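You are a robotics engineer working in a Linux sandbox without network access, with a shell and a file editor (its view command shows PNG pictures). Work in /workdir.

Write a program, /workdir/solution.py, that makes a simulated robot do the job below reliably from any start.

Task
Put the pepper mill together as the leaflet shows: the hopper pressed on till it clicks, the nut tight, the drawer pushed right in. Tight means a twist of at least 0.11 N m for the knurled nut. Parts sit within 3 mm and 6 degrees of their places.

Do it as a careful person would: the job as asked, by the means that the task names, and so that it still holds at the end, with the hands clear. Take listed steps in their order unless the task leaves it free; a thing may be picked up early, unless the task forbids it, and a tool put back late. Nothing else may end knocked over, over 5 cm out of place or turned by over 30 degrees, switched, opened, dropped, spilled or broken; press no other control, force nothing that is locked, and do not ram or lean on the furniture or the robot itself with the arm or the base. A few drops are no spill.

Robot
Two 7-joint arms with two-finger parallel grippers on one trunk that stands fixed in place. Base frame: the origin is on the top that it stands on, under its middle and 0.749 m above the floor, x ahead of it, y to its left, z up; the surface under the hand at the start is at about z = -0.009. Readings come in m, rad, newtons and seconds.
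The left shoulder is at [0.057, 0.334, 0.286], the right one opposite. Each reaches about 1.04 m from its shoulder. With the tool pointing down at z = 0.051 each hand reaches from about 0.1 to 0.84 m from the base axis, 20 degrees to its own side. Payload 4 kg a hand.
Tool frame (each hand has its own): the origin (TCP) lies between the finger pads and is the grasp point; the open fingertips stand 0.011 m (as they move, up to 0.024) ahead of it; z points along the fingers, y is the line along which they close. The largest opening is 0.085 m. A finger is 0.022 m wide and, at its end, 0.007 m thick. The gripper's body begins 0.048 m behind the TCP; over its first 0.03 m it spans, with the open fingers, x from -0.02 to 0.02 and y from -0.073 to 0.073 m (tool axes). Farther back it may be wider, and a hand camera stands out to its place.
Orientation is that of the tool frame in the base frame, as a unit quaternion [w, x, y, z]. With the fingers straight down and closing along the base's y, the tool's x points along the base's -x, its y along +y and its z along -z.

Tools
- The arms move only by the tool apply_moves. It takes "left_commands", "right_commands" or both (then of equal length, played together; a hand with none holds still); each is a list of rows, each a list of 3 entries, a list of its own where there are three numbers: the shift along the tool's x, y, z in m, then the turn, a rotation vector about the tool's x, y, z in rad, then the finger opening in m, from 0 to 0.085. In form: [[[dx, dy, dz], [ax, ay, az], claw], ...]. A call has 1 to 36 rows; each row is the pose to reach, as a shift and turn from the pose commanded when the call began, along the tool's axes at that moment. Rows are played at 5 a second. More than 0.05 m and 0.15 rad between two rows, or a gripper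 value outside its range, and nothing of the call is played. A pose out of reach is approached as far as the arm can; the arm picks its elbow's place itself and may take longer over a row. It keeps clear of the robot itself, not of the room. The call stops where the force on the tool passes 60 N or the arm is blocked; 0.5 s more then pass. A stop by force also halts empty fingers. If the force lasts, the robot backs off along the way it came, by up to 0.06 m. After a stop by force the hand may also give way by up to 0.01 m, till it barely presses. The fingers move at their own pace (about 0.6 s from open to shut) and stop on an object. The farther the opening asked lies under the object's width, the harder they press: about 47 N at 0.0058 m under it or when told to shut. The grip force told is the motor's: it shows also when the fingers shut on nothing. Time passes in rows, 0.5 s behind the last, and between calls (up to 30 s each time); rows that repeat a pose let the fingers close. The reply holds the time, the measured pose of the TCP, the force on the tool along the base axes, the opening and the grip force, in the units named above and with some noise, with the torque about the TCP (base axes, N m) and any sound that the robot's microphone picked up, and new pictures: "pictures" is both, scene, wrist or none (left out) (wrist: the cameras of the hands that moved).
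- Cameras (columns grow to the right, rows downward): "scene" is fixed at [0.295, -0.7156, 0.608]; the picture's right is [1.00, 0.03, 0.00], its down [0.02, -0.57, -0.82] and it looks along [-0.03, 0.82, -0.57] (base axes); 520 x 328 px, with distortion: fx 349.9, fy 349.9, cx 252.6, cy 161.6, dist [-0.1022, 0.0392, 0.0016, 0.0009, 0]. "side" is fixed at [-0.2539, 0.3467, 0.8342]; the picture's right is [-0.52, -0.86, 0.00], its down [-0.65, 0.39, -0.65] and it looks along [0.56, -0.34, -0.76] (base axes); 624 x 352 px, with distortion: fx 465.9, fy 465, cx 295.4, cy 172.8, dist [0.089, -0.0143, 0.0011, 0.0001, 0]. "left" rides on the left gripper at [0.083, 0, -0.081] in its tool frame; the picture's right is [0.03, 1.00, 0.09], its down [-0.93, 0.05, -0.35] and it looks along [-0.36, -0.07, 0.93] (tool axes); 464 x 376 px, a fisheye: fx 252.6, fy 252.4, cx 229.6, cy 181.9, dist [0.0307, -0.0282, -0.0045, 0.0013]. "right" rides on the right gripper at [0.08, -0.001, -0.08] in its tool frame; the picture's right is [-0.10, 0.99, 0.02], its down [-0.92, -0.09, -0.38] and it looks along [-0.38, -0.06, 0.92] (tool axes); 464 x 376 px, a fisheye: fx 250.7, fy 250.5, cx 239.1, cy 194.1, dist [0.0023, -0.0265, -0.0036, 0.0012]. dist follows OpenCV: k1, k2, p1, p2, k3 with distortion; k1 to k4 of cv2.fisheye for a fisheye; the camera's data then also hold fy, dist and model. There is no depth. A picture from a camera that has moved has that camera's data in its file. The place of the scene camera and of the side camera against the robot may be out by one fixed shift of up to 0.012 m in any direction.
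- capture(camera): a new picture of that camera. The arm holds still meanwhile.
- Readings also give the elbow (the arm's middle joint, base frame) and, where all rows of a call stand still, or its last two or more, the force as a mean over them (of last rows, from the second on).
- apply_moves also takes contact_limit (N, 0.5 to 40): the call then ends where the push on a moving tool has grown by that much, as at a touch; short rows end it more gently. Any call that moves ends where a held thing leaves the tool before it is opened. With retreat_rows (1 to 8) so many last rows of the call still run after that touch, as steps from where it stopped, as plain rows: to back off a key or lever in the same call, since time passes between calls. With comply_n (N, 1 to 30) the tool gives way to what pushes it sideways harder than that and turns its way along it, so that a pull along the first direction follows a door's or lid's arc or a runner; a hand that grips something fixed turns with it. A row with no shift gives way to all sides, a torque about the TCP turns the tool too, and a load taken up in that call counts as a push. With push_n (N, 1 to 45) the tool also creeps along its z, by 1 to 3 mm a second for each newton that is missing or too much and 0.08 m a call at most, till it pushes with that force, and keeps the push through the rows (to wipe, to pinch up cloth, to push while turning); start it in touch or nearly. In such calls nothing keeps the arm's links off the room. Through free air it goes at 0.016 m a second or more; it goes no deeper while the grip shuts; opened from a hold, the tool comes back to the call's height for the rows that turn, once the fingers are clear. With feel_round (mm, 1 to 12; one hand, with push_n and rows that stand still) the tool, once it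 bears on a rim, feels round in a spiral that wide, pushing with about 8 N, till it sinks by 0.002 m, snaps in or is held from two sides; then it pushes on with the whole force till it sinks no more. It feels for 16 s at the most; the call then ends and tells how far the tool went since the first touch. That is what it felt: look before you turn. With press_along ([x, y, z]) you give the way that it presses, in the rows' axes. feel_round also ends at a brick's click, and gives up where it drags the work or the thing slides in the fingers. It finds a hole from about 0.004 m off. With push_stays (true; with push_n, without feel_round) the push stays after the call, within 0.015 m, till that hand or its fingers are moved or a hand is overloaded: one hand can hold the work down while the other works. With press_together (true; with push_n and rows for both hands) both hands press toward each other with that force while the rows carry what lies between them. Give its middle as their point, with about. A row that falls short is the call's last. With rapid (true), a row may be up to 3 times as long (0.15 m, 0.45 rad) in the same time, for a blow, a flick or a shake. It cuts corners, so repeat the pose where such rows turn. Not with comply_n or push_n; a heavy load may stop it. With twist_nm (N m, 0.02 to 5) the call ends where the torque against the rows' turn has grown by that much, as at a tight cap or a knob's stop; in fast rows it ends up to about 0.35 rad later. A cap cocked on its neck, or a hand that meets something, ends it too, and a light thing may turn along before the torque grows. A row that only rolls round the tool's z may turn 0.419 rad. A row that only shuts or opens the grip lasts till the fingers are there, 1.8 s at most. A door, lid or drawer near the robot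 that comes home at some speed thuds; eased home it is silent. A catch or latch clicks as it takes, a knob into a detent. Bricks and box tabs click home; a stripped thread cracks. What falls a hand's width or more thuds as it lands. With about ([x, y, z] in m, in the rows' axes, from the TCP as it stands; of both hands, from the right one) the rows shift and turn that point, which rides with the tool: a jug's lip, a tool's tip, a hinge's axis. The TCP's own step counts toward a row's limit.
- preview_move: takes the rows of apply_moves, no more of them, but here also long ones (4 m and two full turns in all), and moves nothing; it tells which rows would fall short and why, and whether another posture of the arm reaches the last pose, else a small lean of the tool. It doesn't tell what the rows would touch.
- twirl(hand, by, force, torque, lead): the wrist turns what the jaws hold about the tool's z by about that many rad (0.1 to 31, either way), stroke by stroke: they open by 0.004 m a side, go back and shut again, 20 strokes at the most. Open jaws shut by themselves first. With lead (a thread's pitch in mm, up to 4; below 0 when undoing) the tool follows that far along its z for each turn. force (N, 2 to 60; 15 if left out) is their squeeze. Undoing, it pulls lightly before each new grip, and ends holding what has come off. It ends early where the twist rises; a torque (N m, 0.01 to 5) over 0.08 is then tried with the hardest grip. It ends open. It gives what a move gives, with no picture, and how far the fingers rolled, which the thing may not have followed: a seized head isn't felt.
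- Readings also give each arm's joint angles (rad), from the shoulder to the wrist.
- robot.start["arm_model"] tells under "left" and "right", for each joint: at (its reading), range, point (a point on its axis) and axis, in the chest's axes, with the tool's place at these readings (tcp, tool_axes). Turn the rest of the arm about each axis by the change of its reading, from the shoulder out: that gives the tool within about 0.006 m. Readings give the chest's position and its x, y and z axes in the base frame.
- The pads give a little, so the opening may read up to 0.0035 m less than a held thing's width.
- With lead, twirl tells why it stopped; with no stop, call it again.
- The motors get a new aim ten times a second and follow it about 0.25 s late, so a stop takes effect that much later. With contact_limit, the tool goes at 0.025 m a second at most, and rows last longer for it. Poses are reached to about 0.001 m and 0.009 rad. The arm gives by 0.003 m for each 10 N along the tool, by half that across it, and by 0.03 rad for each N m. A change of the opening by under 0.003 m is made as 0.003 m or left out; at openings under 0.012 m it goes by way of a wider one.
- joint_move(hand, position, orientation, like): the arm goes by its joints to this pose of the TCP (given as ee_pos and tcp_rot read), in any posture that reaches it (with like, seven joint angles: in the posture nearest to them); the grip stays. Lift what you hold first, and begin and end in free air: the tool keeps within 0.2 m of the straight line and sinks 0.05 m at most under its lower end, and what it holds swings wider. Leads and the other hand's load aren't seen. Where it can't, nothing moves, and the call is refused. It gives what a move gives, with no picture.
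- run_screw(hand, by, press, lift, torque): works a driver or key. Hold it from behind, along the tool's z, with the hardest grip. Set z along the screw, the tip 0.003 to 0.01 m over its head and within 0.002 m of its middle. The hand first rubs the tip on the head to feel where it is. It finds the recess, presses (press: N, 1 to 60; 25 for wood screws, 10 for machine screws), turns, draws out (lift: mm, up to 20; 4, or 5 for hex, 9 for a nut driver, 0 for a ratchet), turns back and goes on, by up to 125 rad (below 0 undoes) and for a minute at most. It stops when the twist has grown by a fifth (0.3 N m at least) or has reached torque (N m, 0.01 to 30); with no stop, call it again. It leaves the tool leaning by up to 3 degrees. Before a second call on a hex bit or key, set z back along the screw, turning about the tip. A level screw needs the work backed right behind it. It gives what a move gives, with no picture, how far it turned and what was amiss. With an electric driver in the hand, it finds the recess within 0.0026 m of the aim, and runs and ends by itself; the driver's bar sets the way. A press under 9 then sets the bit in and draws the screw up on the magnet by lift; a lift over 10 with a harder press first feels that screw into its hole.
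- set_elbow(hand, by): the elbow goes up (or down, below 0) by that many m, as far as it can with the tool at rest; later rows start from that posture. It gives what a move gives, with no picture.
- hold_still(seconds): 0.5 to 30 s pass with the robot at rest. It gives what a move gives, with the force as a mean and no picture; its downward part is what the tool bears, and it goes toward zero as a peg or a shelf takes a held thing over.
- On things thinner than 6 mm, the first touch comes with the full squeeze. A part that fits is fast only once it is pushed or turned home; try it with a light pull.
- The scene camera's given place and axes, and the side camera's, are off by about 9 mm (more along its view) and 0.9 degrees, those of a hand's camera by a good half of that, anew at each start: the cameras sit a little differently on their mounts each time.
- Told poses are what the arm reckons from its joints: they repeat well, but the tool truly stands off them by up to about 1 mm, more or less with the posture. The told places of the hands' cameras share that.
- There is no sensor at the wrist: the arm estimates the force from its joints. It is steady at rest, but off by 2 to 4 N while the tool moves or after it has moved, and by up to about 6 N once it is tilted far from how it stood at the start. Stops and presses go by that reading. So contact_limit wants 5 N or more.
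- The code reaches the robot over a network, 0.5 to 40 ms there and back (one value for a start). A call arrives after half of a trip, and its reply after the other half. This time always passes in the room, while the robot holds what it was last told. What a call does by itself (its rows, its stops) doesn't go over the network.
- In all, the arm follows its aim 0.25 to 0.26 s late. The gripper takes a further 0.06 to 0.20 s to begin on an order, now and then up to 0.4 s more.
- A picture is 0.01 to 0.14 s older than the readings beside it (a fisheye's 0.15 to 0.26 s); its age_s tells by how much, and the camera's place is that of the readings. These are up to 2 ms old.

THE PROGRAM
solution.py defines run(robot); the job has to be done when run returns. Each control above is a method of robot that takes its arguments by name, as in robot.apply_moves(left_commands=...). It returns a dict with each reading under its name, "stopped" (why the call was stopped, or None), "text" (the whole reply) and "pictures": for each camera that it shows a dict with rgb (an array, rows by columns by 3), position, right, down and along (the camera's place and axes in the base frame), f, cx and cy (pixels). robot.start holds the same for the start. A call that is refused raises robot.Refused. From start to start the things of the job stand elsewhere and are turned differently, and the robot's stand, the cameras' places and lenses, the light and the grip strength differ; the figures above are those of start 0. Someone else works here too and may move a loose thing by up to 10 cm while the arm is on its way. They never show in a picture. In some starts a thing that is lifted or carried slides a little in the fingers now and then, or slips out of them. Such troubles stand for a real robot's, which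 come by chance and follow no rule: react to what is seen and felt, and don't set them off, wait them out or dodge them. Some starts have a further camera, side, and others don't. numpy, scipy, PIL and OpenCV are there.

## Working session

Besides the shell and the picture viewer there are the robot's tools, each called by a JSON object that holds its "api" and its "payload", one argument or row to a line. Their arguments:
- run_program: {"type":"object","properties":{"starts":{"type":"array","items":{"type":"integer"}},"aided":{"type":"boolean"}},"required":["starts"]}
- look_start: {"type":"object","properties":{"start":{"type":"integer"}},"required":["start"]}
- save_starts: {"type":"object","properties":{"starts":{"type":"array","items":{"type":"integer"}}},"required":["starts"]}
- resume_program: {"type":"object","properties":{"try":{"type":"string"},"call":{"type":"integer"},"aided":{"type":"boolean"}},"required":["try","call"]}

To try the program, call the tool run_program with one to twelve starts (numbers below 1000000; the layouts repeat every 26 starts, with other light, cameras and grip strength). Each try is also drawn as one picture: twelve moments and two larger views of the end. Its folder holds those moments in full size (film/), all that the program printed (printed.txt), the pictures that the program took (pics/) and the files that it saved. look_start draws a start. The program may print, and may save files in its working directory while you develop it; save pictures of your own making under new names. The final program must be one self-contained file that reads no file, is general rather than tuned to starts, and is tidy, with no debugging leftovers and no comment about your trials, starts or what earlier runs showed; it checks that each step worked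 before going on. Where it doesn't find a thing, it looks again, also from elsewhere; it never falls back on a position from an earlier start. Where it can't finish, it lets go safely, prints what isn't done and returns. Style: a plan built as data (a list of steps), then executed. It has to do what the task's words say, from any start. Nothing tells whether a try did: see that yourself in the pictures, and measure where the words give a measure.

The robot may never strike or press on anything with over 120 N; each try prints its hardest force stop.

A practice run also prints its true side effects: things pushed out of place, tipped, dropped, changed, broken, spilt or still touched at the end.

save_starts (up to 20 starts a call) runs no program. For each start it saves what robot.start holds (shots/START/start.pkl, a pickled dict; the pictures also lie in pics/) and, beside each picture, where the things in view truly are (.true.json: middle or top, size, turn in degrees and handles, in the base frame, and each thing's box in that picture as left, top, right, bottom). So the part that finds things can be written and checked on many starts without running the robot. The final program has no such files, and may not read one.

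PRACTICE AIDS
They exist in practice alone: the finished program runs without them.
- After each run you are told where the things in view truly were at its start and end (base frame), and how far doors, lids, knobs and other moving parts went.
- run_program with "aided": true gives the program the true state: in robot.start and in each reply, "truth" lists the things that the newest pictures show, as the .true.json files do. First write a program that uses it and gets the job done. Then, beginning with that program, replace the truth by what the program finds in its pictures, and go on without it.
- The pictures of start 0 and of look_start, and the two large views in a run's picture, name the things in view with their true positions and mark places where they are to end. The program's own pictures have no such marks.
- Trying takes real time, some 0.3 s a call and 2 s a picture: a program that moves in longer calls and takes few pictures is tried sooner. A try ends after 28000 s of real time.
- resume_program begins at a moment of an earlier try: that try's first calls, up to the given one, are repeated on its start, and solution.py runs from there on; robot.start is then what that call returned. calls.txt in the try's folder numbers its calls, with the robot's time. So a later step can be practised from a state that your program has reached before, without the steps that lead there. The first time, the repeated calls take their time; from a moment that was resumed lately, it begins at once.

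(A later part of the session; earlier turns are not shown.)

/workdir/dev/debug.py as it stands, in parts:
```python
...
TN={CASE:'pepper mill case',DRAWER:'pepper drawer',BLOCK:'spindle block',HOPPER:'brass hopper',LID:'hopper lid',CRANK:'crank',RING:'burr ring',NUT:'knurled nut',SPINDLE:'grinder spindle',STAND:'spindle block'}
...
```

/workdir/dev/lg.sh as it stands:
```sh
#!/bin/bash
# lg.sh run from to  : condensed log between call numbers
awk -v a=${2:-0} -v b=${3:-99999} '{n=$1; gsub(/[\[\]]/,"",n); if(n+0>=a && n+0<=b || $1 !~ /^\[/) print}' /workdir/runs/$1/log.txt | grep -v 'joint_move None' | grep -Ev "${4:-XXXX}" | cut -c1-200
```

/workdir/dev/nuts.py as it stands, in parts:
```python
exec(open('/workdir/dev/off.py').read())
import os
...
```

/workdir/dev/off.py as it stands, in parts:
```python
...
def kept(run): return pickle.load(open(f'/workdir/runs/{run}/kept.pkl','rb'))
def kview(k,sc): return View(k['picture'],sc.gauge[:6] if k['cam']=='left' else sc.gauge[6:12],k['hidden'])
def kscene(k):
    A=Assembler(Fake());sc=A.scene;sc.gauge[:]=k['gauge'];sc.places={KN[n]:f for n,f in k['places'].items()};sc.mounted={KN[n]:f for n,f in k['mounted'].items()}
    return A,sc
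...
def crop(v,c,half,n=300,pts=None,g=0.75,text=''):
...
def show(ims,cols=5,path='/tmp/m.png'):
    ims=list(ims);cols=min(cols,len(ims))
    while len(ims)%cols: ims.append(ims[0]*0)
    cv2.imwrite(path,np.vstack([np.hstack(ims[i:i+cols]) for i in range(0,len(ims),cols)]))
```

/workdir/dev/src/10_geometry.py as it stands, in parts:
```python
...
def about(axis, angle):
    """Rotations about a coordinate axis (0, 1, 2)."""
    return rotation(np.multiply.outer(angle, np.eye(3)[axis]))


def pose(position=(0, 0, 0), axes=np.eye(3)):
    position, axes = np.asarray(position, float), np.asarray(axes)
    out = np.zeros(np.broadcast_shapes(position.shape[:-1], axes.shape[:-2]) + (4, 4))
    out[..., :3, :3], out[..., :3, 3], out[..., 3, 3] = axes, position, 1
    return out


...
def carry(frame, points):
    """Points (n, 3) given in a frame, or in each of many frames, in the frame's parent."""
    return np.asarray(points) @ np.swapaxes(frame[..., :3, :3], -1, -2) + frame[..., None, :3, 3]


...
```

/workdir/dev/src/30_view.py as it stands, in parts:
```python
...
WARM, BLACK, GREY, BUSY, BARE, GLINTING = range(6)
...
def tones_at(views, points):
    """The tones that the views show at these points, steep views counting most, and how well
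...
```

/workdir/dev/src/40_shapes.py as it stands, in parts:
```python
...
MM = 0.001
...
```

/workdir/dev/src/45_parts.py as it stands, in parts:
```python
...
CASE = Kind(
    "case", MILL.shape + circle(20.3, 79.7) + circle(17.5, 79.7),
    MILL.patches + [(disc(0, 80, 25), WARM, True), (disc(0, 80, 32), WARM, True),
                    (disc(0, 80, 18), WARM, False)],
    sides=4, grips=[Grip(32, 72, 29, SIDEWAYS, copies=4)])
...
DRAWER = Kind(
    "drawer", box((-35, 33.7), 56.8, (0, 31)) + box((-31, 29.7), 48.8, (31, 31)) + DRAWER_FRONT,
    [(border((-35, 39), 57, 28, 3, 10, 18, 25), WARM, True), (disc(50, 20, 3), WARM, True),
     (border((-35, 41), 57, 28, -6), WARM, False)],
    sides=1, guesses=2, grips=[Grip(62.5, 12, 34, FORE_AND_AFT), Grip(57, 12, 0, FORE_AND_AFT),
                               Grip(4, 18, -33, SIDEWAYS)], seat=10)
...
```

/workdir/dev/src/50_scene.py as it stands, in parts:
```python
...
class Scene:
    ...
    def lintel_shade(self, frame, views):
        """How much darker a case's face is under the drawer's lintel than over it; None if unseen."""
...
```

{"api": "run_program", "payload": {
  "starts": [15,33,34,35],
  "aided": true
}}

```text
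start 15: the program ran to its end; ended at 5831 s after 3188 calls; force stops 0; side effects: none; picture: runs/035_start15/film.png
truly, at the start (base frame, m): pepper mill case middle [0.312, 0.088, 0.036], turned 0.0 degrees; grinder spindle middle [0.114, -0.045, 0.048], turned -64.0 degrees; burr ring middle [0.325, 0.349, 0.006], turned 162.0 degrees; hopper lid middle [0.249, -0.045, 0.002], turned -153.0 degrees; crank middle [0.198, 0.091, 0.013], turned -95.0 degrees; pepper drawer middle [0.179, 0.235, 0.014], turned 85.0 degrees; brass hopper middle [0.227, 0.456, 0.013], turned 80.0 degrees; knurled nut middle [0.375, 0.161, 0.005], turned 137.0 degrees; pepper mill leaflet middle [0.553, 0.084, 0.122], turned -102.0 degrees; pillar candle middle [0.353, -0.212, 0.027], turned -145.0 degrees
truly, at the end (base frame, m): pepper mill case middle [0.307, 0.093, 0.036], turned -1.0 degrees; grinder spindle middle [0.307, 0.092, 0.091], turned -92.0 degrees; burr ring middle [0.308, 0.092, 0.075], turned -52.0 degrees; hopper lid middle [0.308, 0.093, 0.113], turned 25.0 degrees; crank middle [0.337, 0.091, 0.133], turned -2.0 degrees; pepper drawer middle [0.306, 0.045, 0.024], turned -2.0 degrees; brass hopper middle [0.307, 0.093, 0.091], turned -137.0 degrees; knurled nut middle [0.308, 0.092, 0.136], turned 137.0 degrees
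the burr ring in the case: test drop
the hopper on the case: test drop
the lid on the hopper: the lid is not between the fingers as it should be
the lid on the hopper: the part slipped out of the left hand
the crank on the spindle's square: test drop
the nut on the thread: test drop
the drawer in its opening: test drop
the drawer in its opening: the part slipped out of the left hand
the drawer in its opening: the part slipped out of the right hand
the drawer right in: the drawer is not seen in the case
the drawer right in: the drawer was not found
the drawer right in: the drawer is not seen in the case
the drawer right in: the drawer was not found
the drawer right in: the drawer was not found
the drawer right in: the drawer was not found
the drawer right in: the drawer was not found
the drawer right in: the drawer was not found
Not done: the drawer right in

start 33: the program ran to its end; ended at 2288 s after 1366 calls; force stops 0; side effects: mill ring was dropped, not set down; mill lid was dropped, not set down; picture: runs/035_start33/film.png
truly, at the start (base frame, m): pepper mill case middle [0.303, -0.189, 0.03], turned 21.0 degrees; grinder spindle middle [0.16, -0.107, 0.042], turned -9.0 degrees; burr ring middle [0.091, 0.035, 0.0], turned -88.0 degrees; hopper lid middle [0.3, -0.048, -0.005], turned 126.0 degrees; crank middle [0.086, -0.215, 0.007], turned 22.0 degrees; pepper drawer middle [0.176, -0.002, 0.008], turned 47.0 degrees; brass hopper middle [0.233, 0.214, 0.007], turned 142.0 degrees; knurled nut middle [0.107, 0.183, -0.001], turned 128.0 degrees; pillar candle middle [0.337, -0.393, 0.023], turned -53.0 degrees; wide pane middle [0.221, -0.468, 0.055], turned 3.0 degrees; pepper mill leaflet middle [0.505, -0.114, 0.116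], turned -81.0 degrees; wide pane middle [0.223, -0.512, 0.055], turned 3.0 degrees; narrow pane middle [0.226, -0.556, 0.055], turned 3.0 degrees; brass finial middle [0.247, -0.327, 0.0], turned -64.0 degrees; brass finial middle [0.219, -0.414, 0.0], turned -87.0 degrees; narrow pane middle [0.228, -0.6, 0.055], turned 3.0 degrees
truly, at the end (base frame, m): pepper mill case middle [0.306, -0.195, 0.03], turned 21.0 degrees; grinder spindle middle [0.306, -0.195, 0.086], turned -39.0 degrees; burr ring middle [0.306, -0.195, 0.07], turned -98.0 degrees; hopper lid middle [0.231, -0.12, 0.018], turned -166.0 degrees; crank middle [0.086, -0.215, 0.007], turned 22.0 degrees; pepper drawer middle [0.176, -0.002, 0.008], turned 47.0 degrees; brass hopper middle [0.306, -0.195, 0.087], turned 171.0 degrees; knurled nut middle [0.107, 0.183, -0.001], turned 128.0 degrees
the burr ring in the case: test drop
the hopper on the case: the hopper has been moved
the hopper on the case: the part slipped out of the right hand
the lid on the hopper: the part slipped out of the left hand
the lid on the hopper: the lid was not found
the lid on the hopper: the lid was not found
the lid on the hopper: the lid was not found
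the lid on the hopper: the lid was not found
the lid on the hopper: the lid was not found
the lid on the hopper: the lid was not found
the lid on the hopper: the lid was not found
Not done: the lid on the hopper; the crank on the spindle's square; the nut on the thread; the nut tight; the crank pointing as on the leaflet; the drawer in its opening; the drawer right in

start 34: the program ran to its end; ended at 1190 s after 686 calls; force stops 1, the hardest at 68 N; side effects: mill spindle was dropped, not set down; picture: runs/035_start34/film.png
truly, at the start (base frame, m): pepper mill case middle [0.138, 0.205, 0.036], turned -150.0 degrees; grinder spindle middle [0.154, 0.034, 0.048], turned -30.0 degrees; burr ring middle [0.24, 0.28, 0.007], turned -4.0 degrees; hopper lid middle [0.252, -0.078, 0.003], turned -114.0 degrees; crank middle [0.367, -0.004, 0.014], turned -82.0 degrees; pepper drawer middle [0.328, 0.132, 0.015], turned -162.0 degrees; brass hopper middle [0.237, 0.443, 0.014], turned -161.0 degrees; knurled nut middle [0.289, 0.37, 0.006], turned 53.0 degrees; pepper mill leaflet middle [0.557, 0.108, 0.124], turned -97.0 degrees; spindle block middle [0.154, 0.034, 0.007], turned -104.0 degrees; brass finial middle [0.234, -0.211, 0.008], turned -87.0 degrees
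truly, at the end (base frame, m): pepper mill case middle [0.351, -0.174, 0.036], turned -151.0 degrees; grinder spindle middle [0.154, 0.034, 0.048], turned -33.0 degrees; burr ring middle [0.24, 0.28, 0.007], turned -4.0 degrees; hopper lid middle [0.252, -0.078, 0.003], turned -114.0 degrees; crank middle [0.367, -0.004, 0.014], turned -82.0 degrees; pepper drawer middle [0.328, 0.132, 0.015], turned -162.0 degrees; brass hopper middle [0.237, 0.443, 0.014], turned -161.0 degrees; knurled nut middle [0.289, 0.37, 0.006], turned 53.0 degrees
the case in reach of both hands: the right hand did not get down to the case
the case in reach of both hands: the case was not where it had been seen
the spindle in the case: test drop
the spindle in the case: the spindle was not found
the spindle in the case: the spindle was not found
the spindle in the case: the spindle in its block has been moved
the spindle in the case: the spindle in its block has been moved
the spindle in the case: the spindle in its block has been moved
the spindle in the case: the spindle in its block has been moved
the spindle in the case: the right hand touched something too early
Not done: the spindle in the case; the burr ring in the case; the hopper on the case; the hopper clicked home; the lid on the hopper; the crank on the spindle's square; the nut on the thread; the nut tight; the crank pointing as on the leaflet; the drawer in its opening; the drawer right in

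start 35: the program ran to its end; ended at 1865 s after 1013 calls; force stops 0; side effects: mill spindle was dropped, not set down; picture: runs/035_start35/film.png
truly, at the start (base frame, m): pepper mill case middle [0.347, -0.052, 0.034], turned 20.0 degrees; grinder spindle middle [0.524, -0.046, 0.046], turned -134.0 degrees; burr ring middle [0.216, -0.021, 0.004], turned 103.0 degrees; hopper lid middle [0.465, -0.232, -0.001], turned -54.0 degrees; crank middle [0.362, -0.203, 0.01], turned 66.0 degrees; pepper drawer middle [0.241, -0.109, 0.012], turned 117.0 degrees; brass hopper middle [0.117, -0.15, 0.01], turned -109.0 degrees; knurled nut middle [0.248, 0.028, 0.003], turned -104.0 degrees; pepper mill leaflet middle [0.431, 0.21, 0.135], turned -6.0 degrees; spindle block middle [0.524, -0.046, 0.004], turned -11.0 degrees; brass finial middle [0.612, -0.048, 0.004], turned 52.0 degrees; pillar candle middle [0.723, 0.038, 0.024], turned 23.0 degrees; brass finial middle [0.646, -0.081, 0.004], turned 17.0 degrees; wide pane middle [0.77, -0.049, 0.056], turned 92.0 degrees; brass finial middle [0.698, -0.054, 0.004], turned -1.0 degrees; wide pane middle [0.812, -0.048, 0.056], turned 92.0 degrees
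truly, at the end (base frame, m): pepper mill case middle [0.347, -0.052, 0.034], turned 20.0 degrees; grinder spindle middle [0.524, -0.044, 0.046], turned -145.0 degrees; burr ring middle [0.216, -0.021, 0.004], turned 103.0 degrees; hopper lid middle [0.465, -0.232, -0.001], turned -54.0 degrees; crank middle [0.362, -0.203, 0.01], turned 66.0 degrees; pepper drawer middle [0.241, -0.109, 0.012], turned 117.0 degrees; brass hopper middle [0.117, -0.15, 0.01], turned -109.0 degrees; knurled nut middle [0.248, 0.028, 0.003], turned -104.0 degrees
the spindle in the case: test drop
the spindle in the case: the spindle was not found
the spindle in the case: the spindle was not found
the spindle in the case: the spindle was not found
the spindle in the case: the spindle was not found
the spindle in the case: the spindle was not found
the spindle in the case: the spindle was not found
the spindle in the case: the spindle was not found
Not done: the spindle in the case; the burr ring in the case; the hopper on the case; the hopper clicked home; the lid on the hopper; the crank on the spindle's square; the nut on the thread; the nut tight; the crank pointing as on the leaflet; the drawer in its opening; the drawer right in
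```

```bash
cd /workdir && grep -E "\] (drawer|floor|stuck|front|DROP|!!)" runs/035_start15/log.txt | cut -c1-190; echo; a=$(grep "== the lid" runs/035_start33/log.txt | head -1 | tr -d '[]' | cut -d' ' -f1); dev/lg.sh 035_start33 $a $((a+90)) 'stray|err case|track case' | cut -c1-210; echo; dev/lg.sh 035_start34 60 200 'search|stray' | cut -c1-220
```

```text
[282] DROP burr ring [0.33 0.35 0.15]
[282] !! test drop
[376] DROP hopper [0.23 0.46 0.14]
[376] !! test drop
[601] !! the lid is not between the fingers as it should be
[662] !! the part slipped out of the left hand
[769] DROP crank [0.2  0.12 0.14]
[769] !! test drop
[1620] DROP nut [0.38 0.16 0.17]
[1620] !! test drop
[1871] front 0.8017048598792897
[1902] DROP drawer [0.2  0.24 0.14]
[1902] !! test drop
[1913] drawer [0.25, 0.25, 0.17, 0.13, 0.15, 0.13, 0.15, 0.17, 0.15, 0.09, 0.1, 0.1, 0.09, 0.1] [ 7.3  -1.56 10.  ] 0.7976637680721725
[1954] front 0.8202750088098826
[1977] !! the part slipped out of the left hand
[1986] drawer [0.21, 0.26, 0.22, 0.16, 0.16, 0.19, 0.17, 0.15, 0.17, 0.1, 0.1, 0.1, 0.11, 0.1] [ 7.51 -0.99 10.  ] 0.812537910001341
[2024] front 0.7995328830417963
[2052] !! the part slipped out of the right hand
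[2064] drawer [0.22, 0.25, 0.21, 0.15, 0.13, 0.16, 0.18, 0.18, 0.15, 0.1, 0.11, 0.1, 0.1, 0.1] [ 7.57 -1.25 10.  ] 0.8231824719734433
[2100] front 0.8006161038384016
[2137] floor -0.7222671743739514 True
[2154] drawer [0.13, 0.2, 0.16, 0.15, 0.11, 0.15, 0.21, 0.23, 0.24, 0.18, 0.13, 0.13, 0.11, 0.13] [41.57  0.64 10.  ] 0.895252301717084
[2154] !! the drawer is not seen in the case
[2160] drawer [0.17, 0.2, 0.16, 0.15, 0.14, 0.13, 0.21, 0.23, 0.21, 0.14, 0.16, 0.12, 0.11, 0.11] [40.37 -0.69 10.  ] 0.8552203650609163
[2340] !! the drawer was not found
[2348] drawer [0.18, 0.2, 0.16, 0.16, 0.13, 0.17, 0.2, 0.28, 0.23, 0.17, 0.16, 0.12, 0.12, 0.12] [40.17  0.42 10.  ] 0.8989037537785017
[2354] drawer [0.17, 0.21, 0.17, 0.15, 0.15, 0.17, 0.2, 0.22, 0.26, 0.16, 0.16, 0.12, 0.13, 0.11] [41.88  1.07 10.  ] 0.8678982385327312
[2354] !! the drawer is not seen in the case
[2360] drawer [0.15, 0.24, 0.16, 0.17, 0.14, 0.14, 0.19, 0.24, 0.24, 0.16, 0.15, 0.12, 0.12, 0.12] [40.84 -0.83 10.  ] 0.9360634451758336
[2516] !! the drawer was not found
[2525] drawer [0.14, 0.23, 0.17, 0.14, 0.13, 0.13, 0.19, 0.27, 0.25, 0.16, 0.17, 0.12, 0.13, 0.11] [40.65  0.52 10.  ] 0.8585330218185109
[2659] !! the drawer was not found
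[2667] drawer [0.21, 0.22, 0.16, 0.14, 0.14, 0.1, 0.2, 0.26, 0.17, 0.16, 0.16, 0.12, 0.15, 0.14] [40.19 -1.55 10.  ] 0.8791817980172765
[2828] !! the drawer was not found
[2837] drawer [0.16, 0.18, 0.14, 0.17, 0.14, 0.14, 0.2, 0.23, 0.22, 0.18, 0.17, 0.11, 0.11, 0.12] [40.89  0.52 10.  ] 0.861285368431751
[3014] !! the drawer was not found
[3022] drawer [0.14, 0.21, 0.16, 0.14, 0.12, 0.12, 0.21, 0.22, 0.2, 0.17, 0.14, 0.13, 0.13, 0.13] [40.75 -1.29 10.  ] 0.8924800408169826
[3180] !! the drawer was not found

[364] == the lid on the hopper 601.1 364
[364] hold lid ('left', 0.0, 57, 0.0) 0.0
[374] track lid 2 0.5 [-0.53 -0.24]
[374] hold lid ('left', 0.0, 57, 0.0) 0.0
[379] track lid 1 0.6 [0.25 0.3 ]
[379]   err lid [-0.69  1.13  0.82] 
[385] table felt -0.260289808904527
[390] grip lid 55.2 56.9 [-0.53 -0.12  0.28]
[391] bias [0.15 0.08 0.  ]
[392] hover 0.0 0.0 15 3
[398]   in hand 66 lid [-0.15 -0.78  5.45] tilt 0
[398] load lid -4.3 -0.0 0.55 0.55
[400]   > apply_moves stopped in row 9 (left hand): the held thing left the tool; the commanded pose is now the measured one [] thud [ 0.3  -0.19  0.2 ] 656.0
[400] !! the part slipped out of the left hand
[400] == the lid on the hopper 656.0 400
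[410] search lid [[0.05, 0.04], [0.05, 0.05]]
[423] search lid [[0.05], [0.07]]
[431] search lid [[0.03, 0.03], [0.04, 0.04]]
[443] search lid [[], []]

[68] == the parts found 102.6 68
[82] == the table's height felt 147.2 82
[93] table -0.0021929291241545045 -0.002578306008897451
[94] == the case in reach of both hands 171.2 94
[112] track case 1 0.56 [-1.   -0.28]
[112]   err case [-0.05 -1.29 -0.32] -89.6
[112] shades [0.04358301771395736, None, 0.06349449226634421, -0.14513139388489726]
[112]   err case [-0.05 -1.29 -0.32] 0.4
[112] places [(array([0.14, 0.2 ]), 2.1, 118.33, 'right'), (array([ 0.35, -0.17]), 2.1, 1.97, 'left')]
[112] hold case ('right', 0.0, 32, 0.0) 0.0
[122] track case 2 0.32 [1.39 0.48]
[122] hold case ('right', 0.0, 32, 0.0) 0.0
[129] track case 1 0.45 [-2.7  -0.32]
[129]   err case [ 0.01 -0.59 -0.53] 0.8
[134] !! the right hand did not get down to the case
[134] == the case in reach of both hands 237.5 134
[153] track case 1 0.01 [4.3  4.01]
[153] !! the case was not where it had been seen
[153] == the case in reach of both hands 261.9 153
[170] track case 1 0.54 [ 0.66 -0.28]
[170]   err case [-0.43 -1.45 -1.07] 0.2
[170] shades [0.8659463286324904, 0.0521632313487371, -0.11427206975752986, 0.027657972345883585]
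[170]   err case [-0.43 -1.45 -1.07] 0.2
[170] places [(array([0.18, 0.23]), 2.08, 116.25, 'right'), (array([ 0.35, -0.17]), 2.08, 2.0, 'left')]
[170] hold case ('right', 0.0, 32, 0.0) 0.0
[180] track case 2 0.49 [0.62 1.02]
[180] hold case ('right', 0.0, 32, 0.0) 0.0
[183] track case 1 0.46 [-0.86 -0.09]
[183]   err case [-0.06 -0.48 -1.05] 0.2
[189] grip case 30.8 30.8 [0.24 0.5  0.72]
[190] bias [0.   0.25 0.  ]
```

View /workdir/runs/035_start33/film.png

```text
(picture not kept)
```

```bash
cd /workdir && sed -n 128,140p runs/035_start34/calls.txt | cut -c1-260; grep -E "force on the tool|blocked" runs/035_start34/log.txt | cut -c1-200; cat > /tmp/c.py <<'E'
exec(open('/workdir/dev/off.py').read())
K=kept('035_start34')
for k in K:
    if 110<k['call']<160: print(k['call'],k['cam'],k['tool'][:3,3],k['truth']['pepper mill case']['centre'])
import glob
for run in sorted(glob.glob('/workdir/runs/03[2-5]*')):
    run=run.split('/')[-1];K=kept(run)
    L={int(l[1:l.index(']')]):l for l in open(f'/workdir/runs/{run}/log.txt') if '] front' in l or '] drawer' in l}
    for i,k in enumerate(K):
        if k['call'] not in L: continue
        A,sc=kscene(k);V=[kview(q,sc) for q in K[i-1:i+1]];t=k['truth'];c=np.array(t[TN[CASE]]['centre']);c[2]=sc.table
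        T=pose(c,about(2,np.radians(t[TN[CASE]]['yaw'])-np.pi/2));sc.places[CASE]=T
        d=carry(np.linalg.inv(T),[t[TN[DRAWER]]['centre']])[0]*1000/sc.size-(9.6,0,0)
        w=[tones_at(V,carry(T,np.array([(x,y,0) for y in (-22,-16,16,22)])*MM*sc.size))[0][:,WARM].mean() for x in range(44,100,5)]
        print(run,k['call'],d.round() if abs(d[1])<8 else 'none',' '.join(f'{x:.1f}' for x in w),round(sc.lintel_shade(T,V) or 9,2))
E
python /tmp/c.py
```

```text
128 230.7 s apply_moves
129 230.7 s capture
130 233.0 s apply_moves
131 235.1 s apply_moves
132 235.8 s apply_moves
133 236.6 s apply_moves
134 237.5 s apply_moves
135 238.4 s apply_moves
136 239.6 s apply_moves
137 240.9 s apply_moves
138 241.7 s apply_moves
139 241.7 s capture
140 242.9 s apply_moves
[681]   > apply_moves stopped in row 2 (right hand): the force on the tool passed its limit at 68 N (the readings are from after the stop); the commanded pose is now the measured one []  1181.2
112 right [0.1  0.15 0.14] [0.138, 0.205, 0.036]
115 right [0.14 0.19 0.13] [0.138, 0.205, 0.036]
122 right [0.14 0.19 0.13] [0.138, 0.205, 0.036]
129 right [0.15 0.18 0.14] [0.138, 0.205, 0.036]
139 right [0.1  0.15 0.13] [0.182, 0.231, 0.036]
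145 right [0.16 0.24 0.16] [0.182, 0.231, 0.036]
150 right [0.21 0.21 0.13] [0.182, 0.231, 0.036]
153 right [0.17 0.14 0.13] [0.182, 0.231, 0.036]
156 right [0.21 0.17 0.13] [0.182, 0.231, 0.036]
159 right [0.24 0.26 0.13] [0.182, 0.231, 0.036]
032_start1 1857 none 1.0 0.0 0.0 0.0 0.0 0.0 0.0 0.0 0.0 0.0 0.0 0.0 0.67
032_start1 1914 [55. -1. 28.] 1.0 1.0 1.0 1.0 1.0 1.0 1.0 1.0 1.0 0.7 0.0 0.0 0.68
032_start1 1945 [55. -1. 28.] 1.0 1.0 1.0 1.0 1.0 1.0 1.0 1.0 1.0 0.6 0.0 0.0 0.52
032_start1 1975 [55. -1. 28.] 1.0 1.0 1.0 1.0 1.0 1.0 1.0 1.0 1.0 0.7 0.0 0.0 0.6
033_start1 702 none 1.0 0.0 0.0 0.0 0.0 0.0 0.0 0.0 0.0 0.0 0.0 0.0 0.66
033_start1 757 [34.  0. 29.] 1.0 1.0 1.0 1.0 1.0 0.3 0.1 0.0 0.0 0.0 0.0 0.0 0.77
033_start1 771 [ 7.  1. 29.] 1.0 0.0 0.0 0.0 0.0 0.0 0.0 0.0 0.0 0.0 0.0 0.0 -0.56
033_start9 618 none 1.0 0.0 0.0 0.0 0.0 0.0 0.0 0.0 0.0 0.0 0.0 0.0 1.06
033_start9 708 none 1.0 0.0 0.0 0.0 0.0 0.0 0.0 0.0 0.0 0.0 0.0 0.0 1.17
033_start9 789 [191.   5.  18.] 1.0 0.0 0.0 0.0 0.0 0.0 0.0 0.0 0.0 0.0 0.0 0.0 1.12
033_start9 843 [39.  0. 28.] 1.0 1.0 1.0 1.0 1.0 1.0 0.0 0.0 0.0 0.0 0.0 0.0 1.34
033_start9 863 [ 7. -1. 28.] 1.0 0.0 0.0 0.0 0.0 0.0 0.0 0.0 0.0 0.0 0.0 0.0 -0.58
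033_start9 869 [ 7. -1. 28.] 1.0 0.0 0.0 0.0 0.0 0.0 0.0 0.0 0.0 0.0 0.0 0.0 -0.55
033_start9 875 [ 7. -1. 28.] 1.0 0.0 0.0 0.0 0.0 0.0 0.0 0.0 0.0 0.0 0.0 0.0 -0.56
033_start9 881 [ 7. -1. 28.] 1.0 0.0 0.0 0.0 0.0 0.0 0.0 0.0 0.0 0.0 0.0 0.0 -0.6
033_start9 887 [ 7. -1. 28.] 1.0 0.0 0.0 0.0 0.0 0.0 0.0 0.0 0.0 0.0 0.0 0.0 -0.58
033_start9 893 [ 7. -1. 28.] 1.0 0.0 0.0 0.0 0.0 0.0 0.0 0.0 0.0 0.0 0.0 0.0 -0.62
033_start9 899 [ 7. -1. 28.] 1.0 0.0 0.0 0.0 0.0 0.0 0.0 0.0 0.0 0.0 0.0 0.0 -0.57
033_start9 919 [ 7. -1. 28.] 1.0 0.0 0.0 0.0 0.0 0.0 0.0 0.0 0.0 0.0 0.0 0.0 -0.49
034_start24 548 none 1.0 0.0 0.0 0.0 0.0 0.0 0.0 0.0 0.0 0.0 0.0 0.0 0.88
034_start24 633 [34. -1. 28.] 1.0 1.0 1.0 1.0 1.0 0.4 0.1 0.0 0.0 0.0 0.0 0.0 0.71
034_start24 655 [ 6. -0. 28.] 1.0 0.0 0.0 0.0 0.0 0.0 0.0 0.0 0.0 0.0 0.0 0.0 -0.45
034_start30 699 none 1.0 0.0 0.0 0.0 0.0 0.0 0.0 0.0 0.0 0.0 0.0 0.0 0.91
034_start30 781 [36.  0. 29.] 1.0 1.0 1.0 1.0 1.0 0.6 0.1 0.0 0.0 0.0 0.0 0.0 1.34
034_start30 801 [ 6.  1. 29.] 1.0 0.0 0.0 0.0 0.0 0.0 0.0 0.0 0.0 0.0 0.0 0.0 -0.49
034_start31 648 none 1.0 0.0 0.0 0.0 0.0 0.0 0.0 0.0 0.0 0.0 0.0 0.0 1.03
034_start31 725 [39. -0. 28.] 1.0 1.0 1.0 1.0 1.0 1.0 0.1 0.0 0.0 0.0 0.0 0.0 1.12
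034_start31 741 [ 6.  0. 28.] 1.0 0.0 0.0 0.0 0.0 0.0 0.0 0.0 0.0 0.0 0.0 0.0 -0.49
034_start32 604 none 0.7 0.0 0.0 0.0 0.0 0.0 0.0 0.0 0.0 0.0 0.0 0.0 0.88
034_start32 662 [34. -1. 29.] 1.0 1.0 1.0 1.0 1.0 0.0 0.0 0.0 0.0 0.0 0.0 0.0 1.16
034_start32 683 [ 6.  1. 29.] 0.9 0.0 0.0 0.0 0.0 0.0 0.0 0.0 0.0 0.0 0.0 0.0 -0.61
034_start4 742 none 1.0 0.0 0.0 0.0 0.0 0.0 0.0 0.0 0.0 0.0 0.0 0.0 0.99
034_start4 807 none 1.0 0.0 0.0 0.0 0.0 0.0 0.0 0.0 0.0 0.0 0.0 0.0 0.97
034_start4 845 none 0.8 0.0 0.0 0.0 0.0 0.0 0.0 0.0 0.0 0.0 0.0 0.0 0.96
034_start4 905 [34. -0. 28.] 1.0 1.0 1.0 1.0 1.0 0.2 0.0 0.0 0.0 0.0 0.0 0.0 1.16
034_start4 933 [ 6. -0. 28.] 0.9 0.0 0.0 0.0 0.0 0.0 0.0 0.0 0.0 0.0 0.0 0.0 -0.66
034_start4 960 [ 6. -0. 28.] 0.9 0.0 0.0 0.0 0.0 0.0 0.0 0.0 0.0 0.0 0.0 0.0 -0.61
034_start4 981 [ 6.  1. 28.] 1.0 0.0 0.0 0.0 0.0 0.0 0.0 0.0 0.0 0.0 0.0 0.0 -0.41
034_start5 629 none 0.9 0.0 0.0 0.0 0.0 0.0 0.0 0.0 0.0 0.0 0.0 0.0 0.91
034_start5 710 [34. -1. 28.] 1.0 1.0 1.0 1.0 1.0 0.3 0.1 0.0 0.0 0.0 0.0 0.0 1.22
034_start5 725 [ 6.  0. 28.] 1.0 0.0 0.0 0.0 0.0 0.0 0.0 0.0 0.0 0.0 0.0 0.0 -0.56
034_start6 1035 none 1.0 0.0 0.0 0.0 0.0 0.0 0.0 0.0 0.0 0.0 0.0 0.0 0.98
034_start6 1094 [34. -1. 29.] 1.0 1.0 1.0 1.0 1.0 0.4 0.1 0.0 0.0 0.0 0.0 0.0 0.95
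034_start6 1115 [ 6. -0. 29.] 1.0 0.0 0.0 0.0 0.0 0.0 0.0 0.0 0.0 0.0 0.0 0.0 -0.78
035_start15 1871 none 1.0 0.0 0.0 0.0 0.0 0.0 0.0 0.0 0.0 0.0 0.0 0.0 0.73
035_start15 1913 none 1.0 0.0 0.0 0.0 0.0 0.0 0.0 0.0 0.0 0.0 0.0 0.0 0.74
035_start15 1954 none 1.0 0.0 0.0 0.0 0.0 0.0 0.0 0.0 0.0 0.0 0.0 0.0 0.76
035_start15 1986 none 0.9 0.0 0.0 0.0 0.0 0.0 0.0 0.0 0.0 0.0 0.0 0.0 0.75
035_start15 2024 none 0.8 0.0 0.0 0.0 0.0 0.0 0.0 0.0 0.0 0.0 0.0 0.0 0.71
035_start15 2064 none 1.0 0.0 0.0 0.0 0.0 0.0 0.0 0.0 0.0 0.0 0.0 0.0 0.76
035_start15 2100 none 1.0 0.0 0.0 0.0 0.0 0.0 0.0 0.0 0.0 0.0 0.0 0.0 0.74
035_start15 2154 [40. -0. 28.] 1.0 1.0 1.0 1.0 1.0 1.0 0.6 0.1 0.0 0.0 0.0 0.0 0.9
035_start15 2160 [40. -0. 28.] 1.0 1.0 1.0 1.0 1.0 1.0 0.5 0.1 0.0 0.0 0.0 0.0 0.87
035_start15 2348 [40. -0. 28.] 1.0 1.0 1.0 1.0 1.0 1.0 0.4 0.1 0.0 0.0 0.0 0.0 0.91
035_start15 2354 [40. -0. 28.] 1.0 1.0 1.0 1.0 1.0 1.0 0.5 0.1 0.0 0.0 0.0 0.0 0.89
035_start15 2360 [40. -0. 28.] 1.0 1.0 1.0 1.0 1.0 1.0 0.2 0.1 0.0 0.0 0.0 0.0 0.91
035_start15 2525 [40. -0. 28.] 1.0 1.0 1.0 1.0 1.0 1.0 0.3 0.1 0.0 0.0 0.0 0.0 0.85
035_start15 2667 [40. -0. 28.] 1.0 1.0 1.0 1.0 1.0 1.0 0.2 0.1 0.0 0.0 0.0 0.0 0.87
035_start15 2837 [40. -0. 28.] 1.0 1.0 1.0 1.0 1.0 1.0 0.5 0.1 0.0 0.0 0.0 0.0 0.88
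035_start15 3022 [40. -0. 28.] 1.0 1.0 1.0 1.0 1.0 1.0 0.3 0.1 0.0 0.0 0.0 0.0 0.9
```

```bash
cd /workdir && dev/lg.sh 035_start15 570 1625 'search|stray|err case|track case|bias' | cut -c1-150 | awk '/lower crank/{n++; if(n%3) next} {print}' | head -120
```

```text
[574] touch 113 1.469627923495198 stopped in row 14 (right hand): the force on the tool changed by as much as was asked; the commanded pose now lies o
[575] press 15  130.6 45.6
[576] press 25  130.5 46.300000000000004
[577]   > apply_moves None [] snap 963.8
[577] press 35 snap 129.1 46.800000000000004
[578] == the lid on the hopper 965.5 578
[578] hold lid ('right', 0.0, 57, 0.0) 0.46
[587] track lid 2 0.53 [0.07 1.  ]
[587] hold lid ('right', 0.0, 57, 0.0) 0.45
[590] track lid 1 0.63 [-1.36 -0.24]
[590]   err lid [-0.67  0.59  0.43] 
[596] table felt -0.17463726320284673
[601] grip lid 48.5 55.8 [-0.14  0.09 -0.5 ]
[601] !! the lid is not between the fingers as it should be
[601] == the lid on the hopper 996.2 601
[630] hold lid ('left', 0.0, 57, 0.0) 0.5
[640] track lid 2 0.38 [ 0.41 -0.38]
[640] hold lid ('left', 0.0, 57, 0.0) 0.5
[646] track lid 1 0.55 [ 0.03 -2.45]
[646]   err lid [ 0.67 -0.94  0.13] 
[652] table felt 0.02789126656348867
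[657] grip lid 54.5 55.8 [ 0.4  -0.08  0.1 ]
[659] hover 0.0 0.0 14 2
[662]   > apply_moves stopped in row 6 (left hand): the held thing left the tool; the commanded pose is now the measured one [] thud [ 0.27 -0.02  0.2
[662] !! the part slipped out of the left hand
[662] == the lid on the hopper 1094.2 662
[689] hold lid ('right', 0.0, 57, 0.0) 0.22
[703] track lid 2 0.6 [-0.23  1.1 ]
[703] hold lid ('right', 0.0, 57, 0.0) 0.21
[708] track lid 1 0.56 [-0.31 -0.19]
[708]   err lid [-0.56  0.13  0.15] 
[714] table felt 0.2093480069166459
[719] grip lid 54.5 55.8 [0.09 0.28 0.2 ]
[721] hover 0.0 0.0 12 0
[725]   in hand 123 lid [-0.73  0.31  0.54] tilt 0
[725] load lid 0.5 -0.0 0.52 0.52
[731]   in hand 124 lid [0.4  0.19 1.04] tilt 0
[731] load lid 0.4 -0.0 0.43 0.43
[737] lower lid [0. 0. 0.] 0.0 0.1 [0.47 0.57] [-1.   0.2  1.4]
[739] == the crank on the spindle's square 1210.5 739
[739] hold crank ('right', 0.0, 20.5, 0.0) 2.63
[749] track crank 2 0.22 [-0.89 -0.01]
[749] hold crank ('right', 0.0, 20.5, 0.0) 2.42
[753] track crank 1 0.47 [-0.16 -0.84]
[753]   err crank [-0.4   1.07  0.45] 0.1
[759] table felt 0.18282929674368759
[764] grip crank 19.7 20.1 [ 0.01 -0.3  -0.03]
[768]   > apply_moves None [] thud 1248.6
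[769] DROP crank [0.2  0.12 0.14]
[769] !! test drop
[769] == the crank on the spindle's square 1249.7 769
[845] hold crank None 14.0
[845] hold crank ('right', 0.0, 22, 1.3) 0.02
[855] track crank 2 0.21 [-0.74  0.18]
[855] hold crank ('right', 0.0, 22, 1.3) 0.02
[861] track crank 1 0.21 [ 0.59 -0.13]
[861]   err crank#3 [ 0.33  0.18 -0.12] tilt 75 75
[867] table felt 0.5355415298354191
[872] grip crank 20.9 21.5 [-0.42  0.18  0.36]
[923] hold crank ('right', 0.8, 22, 0.0) 0.0
[931] track crank 2 0.28 [0.3  0.01]
[931] hold crank ('right', 0.8, 22, 0.0) 0.0
[937] track crank 1 0.27 [-0.44  0.88]
[937]   err crank#3 [-0.88  0.17 -0.12] tilt 75 75
[943] table felt 0.22245220258076265
[948] grip crank 20.9 21.5 [-0.47 -0.07  0.34]
[1006]   > apply_moves None ['right hand out of reach, approached as far as the arm can']  1684.6
[1090] hold crank ('left', 0.95, 22, 0.0) 5.31
[1103] track crank 2 0.2 [ 0.18 -1.03]
[1103] hold crank None 14.0
[1103] hold crank ('right', 0.0, 22, 1.3) 0.63
[1115] track crank 2 0.22 [-0.51  1.07]
[1115] hold crank ('right', 0.0, 22, 1.3) 0.66
[1118] track crank 1 0.24 [0.15 0.23]
[1118]   err crank#3 [-0.9   0.85  1.88] tilt 90 75
[1124] table felt 0.835561361183193
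[1129] grip crank 20.9 21.5 [-0.61  0.11 -0.24]
[1264] hold crank ('right', 0.8, 22, 0.0) 0.0
[1271] track crank 2 0.26 [-0.88 -0.08]
[1271] hold crank ('right', 0.8, 22, 0.0) 0.0
[1275] track crank 1 0.23 [-0.07 -0.4 ]
[1275]   err crank#3 [-0.16 -0.16  1.88] tilt 90 75
[1281] table felt 0.2827979876082118
[1286] grip crank 20.9 21.5 [-0.32  0.41 -0.57]
[1345]   > apply_moves None ['right hand out of reach, approached as far as the arm can']  2330.6
[1427] hold crank ('left', 0.8, 22, 0.0) 3.58
[1440] track crank 2 0.21 [ 0.07 -0.93]
[1440] hold crank ('left', 0.8, 22, 0.0) 3.81
[1446]   err crank#3 [-0.45 -0.01  1.88] tilt 90 75
[1452] table felt 0.22246193162476363
[1457] grip crank 20.9 21.5 [-0.69  0.1  -0.32]
[1492] hold crank ('right', 0.0, 20.5, 0.0) 0.57
[1499] track crank 2 0.27 [-0.19 -0.29]
[1499] hold crank ('right', 0.0, 20.5, 0.0) 0.57
[1502] track crank 1 0.23 [-0.74  0.37]
[1502]   err crank [-2.19  0.29  0.02] 0.4
[1508] table felt 0.6186152999328836
[1513] grip crank 19.7 20.1 [ 0.19 -0.39  0.28]
[1515] hover 0.0 0.0 16 4
[1520]   in hand 256 crank [-1.18 -0.18  0.62] tilt 1
[1520] load crank -1.3 -2.5 0.44 0.44
[1526]   in hand 257 crank [ 0.21 -0.78  1.34] tilt 2
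[1526] load crank -1.4 -2.3 0.46 0.45
[1546] lower crank [0. 0. 0.] 0.35 6.5 [ 0.52 -0.15] [-1.5 -0.8  1.4]
[1567] lower crank [0. 0. 0.] 0.65 6.1 [0.67 0.22] [-2.2 -0.8  0.5]
[1583] == the nut on the thread 2715.2 1583
[1583] hold nut ('right', 0.0, 21.5, 0.0) 0.93
[1593] track nut 2 0.33 [1.   1.59]
[1593]   stripes 0.0016
[1593]   settle [('nut', 6, 0.32), ('nut#3', 3, 0.0)]
[1593] hold nut ('right', 0.0, 21.5, 0.0) 0.53
[1598] track nut 1 0.35 [-1.15 -0.99]
[1598]   err nut [-0.29  0.61  0.43] 
[1604] grip nut 20.4 21.0 [-0.48  0.54  0.61]
[1615] grip nut 20.9 21.0 [ 0.43 -0.3   0.21]
[1619]   > apply_moves None [] thud 2765.6
[1620] DROP nut [0.38 0.16 0.17]
[1620] !! test drop
[1620] == the nut on the thread 2766.9 1620
```

```bash
cd /workdir && cat > /tmp/c.py <<'E'
exec(open('/workdir/dev/off.py').read())
K=kept('035_start15');last={}
for i,k in enumerate(K):
    for n in ('hopper lid','crank'):
        t=k['truth'][n];s=(t['centre'],t['yaw'],t['tilt'])
        if last.get(n)!=s and k['call']<1520: print(i,k['call'],n,s,t['size'],k['tool'][:3,3]);last[n]=s
ims=[]
for c in (590,604,949,962,1118,1287,1300,1446):
    k=next(k for k in K if k['call']>=c);A,sc=kscene(k);v=kview(k,sc)
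    ims.append(crop(v,k['truth']['crank' if c>700 else 'hopper lid']['centre'],0.07,350,text=str(k['call'])))
show(ims,4)
E
python /tmp/c.py; dev/lg.sh 035_start15 948 1090 | cut -c1-120
```

```text
0 9 hopper lid ([0.249, -0.045, 0.002], -153.0, 0) [0.055, 0.055, 0.011] [0.37 0.33 0.37]
0 9 crank ([0.198, 0.091, 0.013], -95.0, 0) [0.076, 0.021, 0.032] [0.37 0.33 0.37]
103 612 hopper lid ([0.186, -0.12, 0.002], -156.0, 0) [0.055, 0.055, 0.011] [ 0.24 -0.06  0.37]
112 658 hopper lid ([0.187, -0.12, 0.002], -156.0, 0) [0.055, 0.055, 0.011] [ 0.19 -0.12  0.02]
113 669 hopper lid ([0.271, -0.033, 0.002], 115.0, 0) [0.055, 0.055, 0.011] [0.24 0.1  0.37]
122 720 hopper lid ([0.271, -0.034, 0.002], 116.0, 0) [0.055, 0.055, 0.011] [ 0.27 -0.03  0.02]
123 725 hopper lid ([0.312, 0.089, 0.159], -155.0, 0) [0.055, 0.055, 0.011] [0.31 0.09 0.17]
124 731 hopper lid ([0.312, 0.089, 0.158], 25.0, 0) [0.055, 0.055, 0.011] [0.31 0.09 0.17]
125 743 hopper lid ([0.313, 0.09, 0.113], 25.0, 0) [0.055, 0.055, 0.011] [0.2  0.09 0.09]
129 778 crank ([0.226, 0.144, 0.009], 52.0, 75) [0.076, 0.021, 0.032] [0.24 0.1  0.37]
146 873 crank ([0.227, 0.145, 0.009], 52.0, 75) [0.076, 0.021, 0.032] [0.24 0.17 0.02]
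147 891 crank ([0.302, 0.3, 0.009], -120.0, 75) [0.076, 0.021, 0.032] [0.32 0.34 0.37]
159 966 crank ([0.374, 0.276, 0.007], 39.0, 90) [0.076, 0.021, 0.032] [0.36 0.26 0.37]
189 1130 crank ([0.374, 0.277, 0.007], 39.0, 90) [0.076, 0.021, 0.032] [0.39 0.3  0.02]
190 1145 crank ([0.301, 0.299, 0.007], -119.0, 90) [0.076, 0.021, 0.032] [0.32 0.34 0.37]
216 1287 crank ([0.302, 0.3, 0.007], -119.0, 90) [0.076, 0.021, 0.032] [0.3  0.27 0.02]
217 1304 crank ([0.373, 0.275, 0.007], 31.0, 90) [0.076, 0.021, 0.032] [0.36 0.26 0.37]
246 1472 crank ([0.4, 0.276, 0.013], 1.0, 0) [0.076, 0.021, 0.032] [0.36 0.26 0.37]
255 1514 crank ([0.399, 0.277, 0.013], 2.0, 0) [0.076, 0.021, 0.032] [0.37 0.28 0.02]
[948] grip crank 20.9 21.5 [-0.47 -0.07  0.34]
[949] bias [0.53 0.21 0.55]
[970] search crank [[0.09, 0.01], [0.08, 0.03], [0.13, 0.09]]
[977] search crank [[0.1, 0.04], [0.03, 0.0], [0.08, 0.03]]
[988] search crank [[0.06, 0.03], [0.09, 0.02], [0.12]]
[999] search crank [[0.08, 0.04], [0.12, 0.05], [0.09, 0.03]]
[1006]   > apply_moves None ['right hand out of reach, approached as far as the arm can']  1684.6
[1014] search crank [[0.01, 0.0], [0.07, 0.03], [0.03, 0.03]]
[1022] search crank [[0.02, 0.01], [], [0.01]]
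[1034] search crank [[0.02, 0.01], [0.06, 0.05], [0.08, 0.06]]
[1037]   stray left 0.02 [1.12 0.06 1.07 0.02 0.05 0.   0.04]
[1051] search crank [[0.01, 0.01], [0.04, 0.02], [0.04, 0.03]]
[1060] search crank [[0.02, 0.01], [0.02, 0.01], [0.02, 0.02]]
[1068] search crank [[0.03, 0.02], [0.07, 0.07], [0.1, 0.09]]
[1072] search crank [[0.02, 0.02], [0.02, 0.01], [0.01, 0.0]]
[1075] search crank [[0.03, 0.03], [0.02, 0.01], [0.01, 0.0]]
[1090] search crank [[0.06], [0.07], [0.17]]
[1090] hold crank ('left', 0.95, 22, 0.0) 5.31
```

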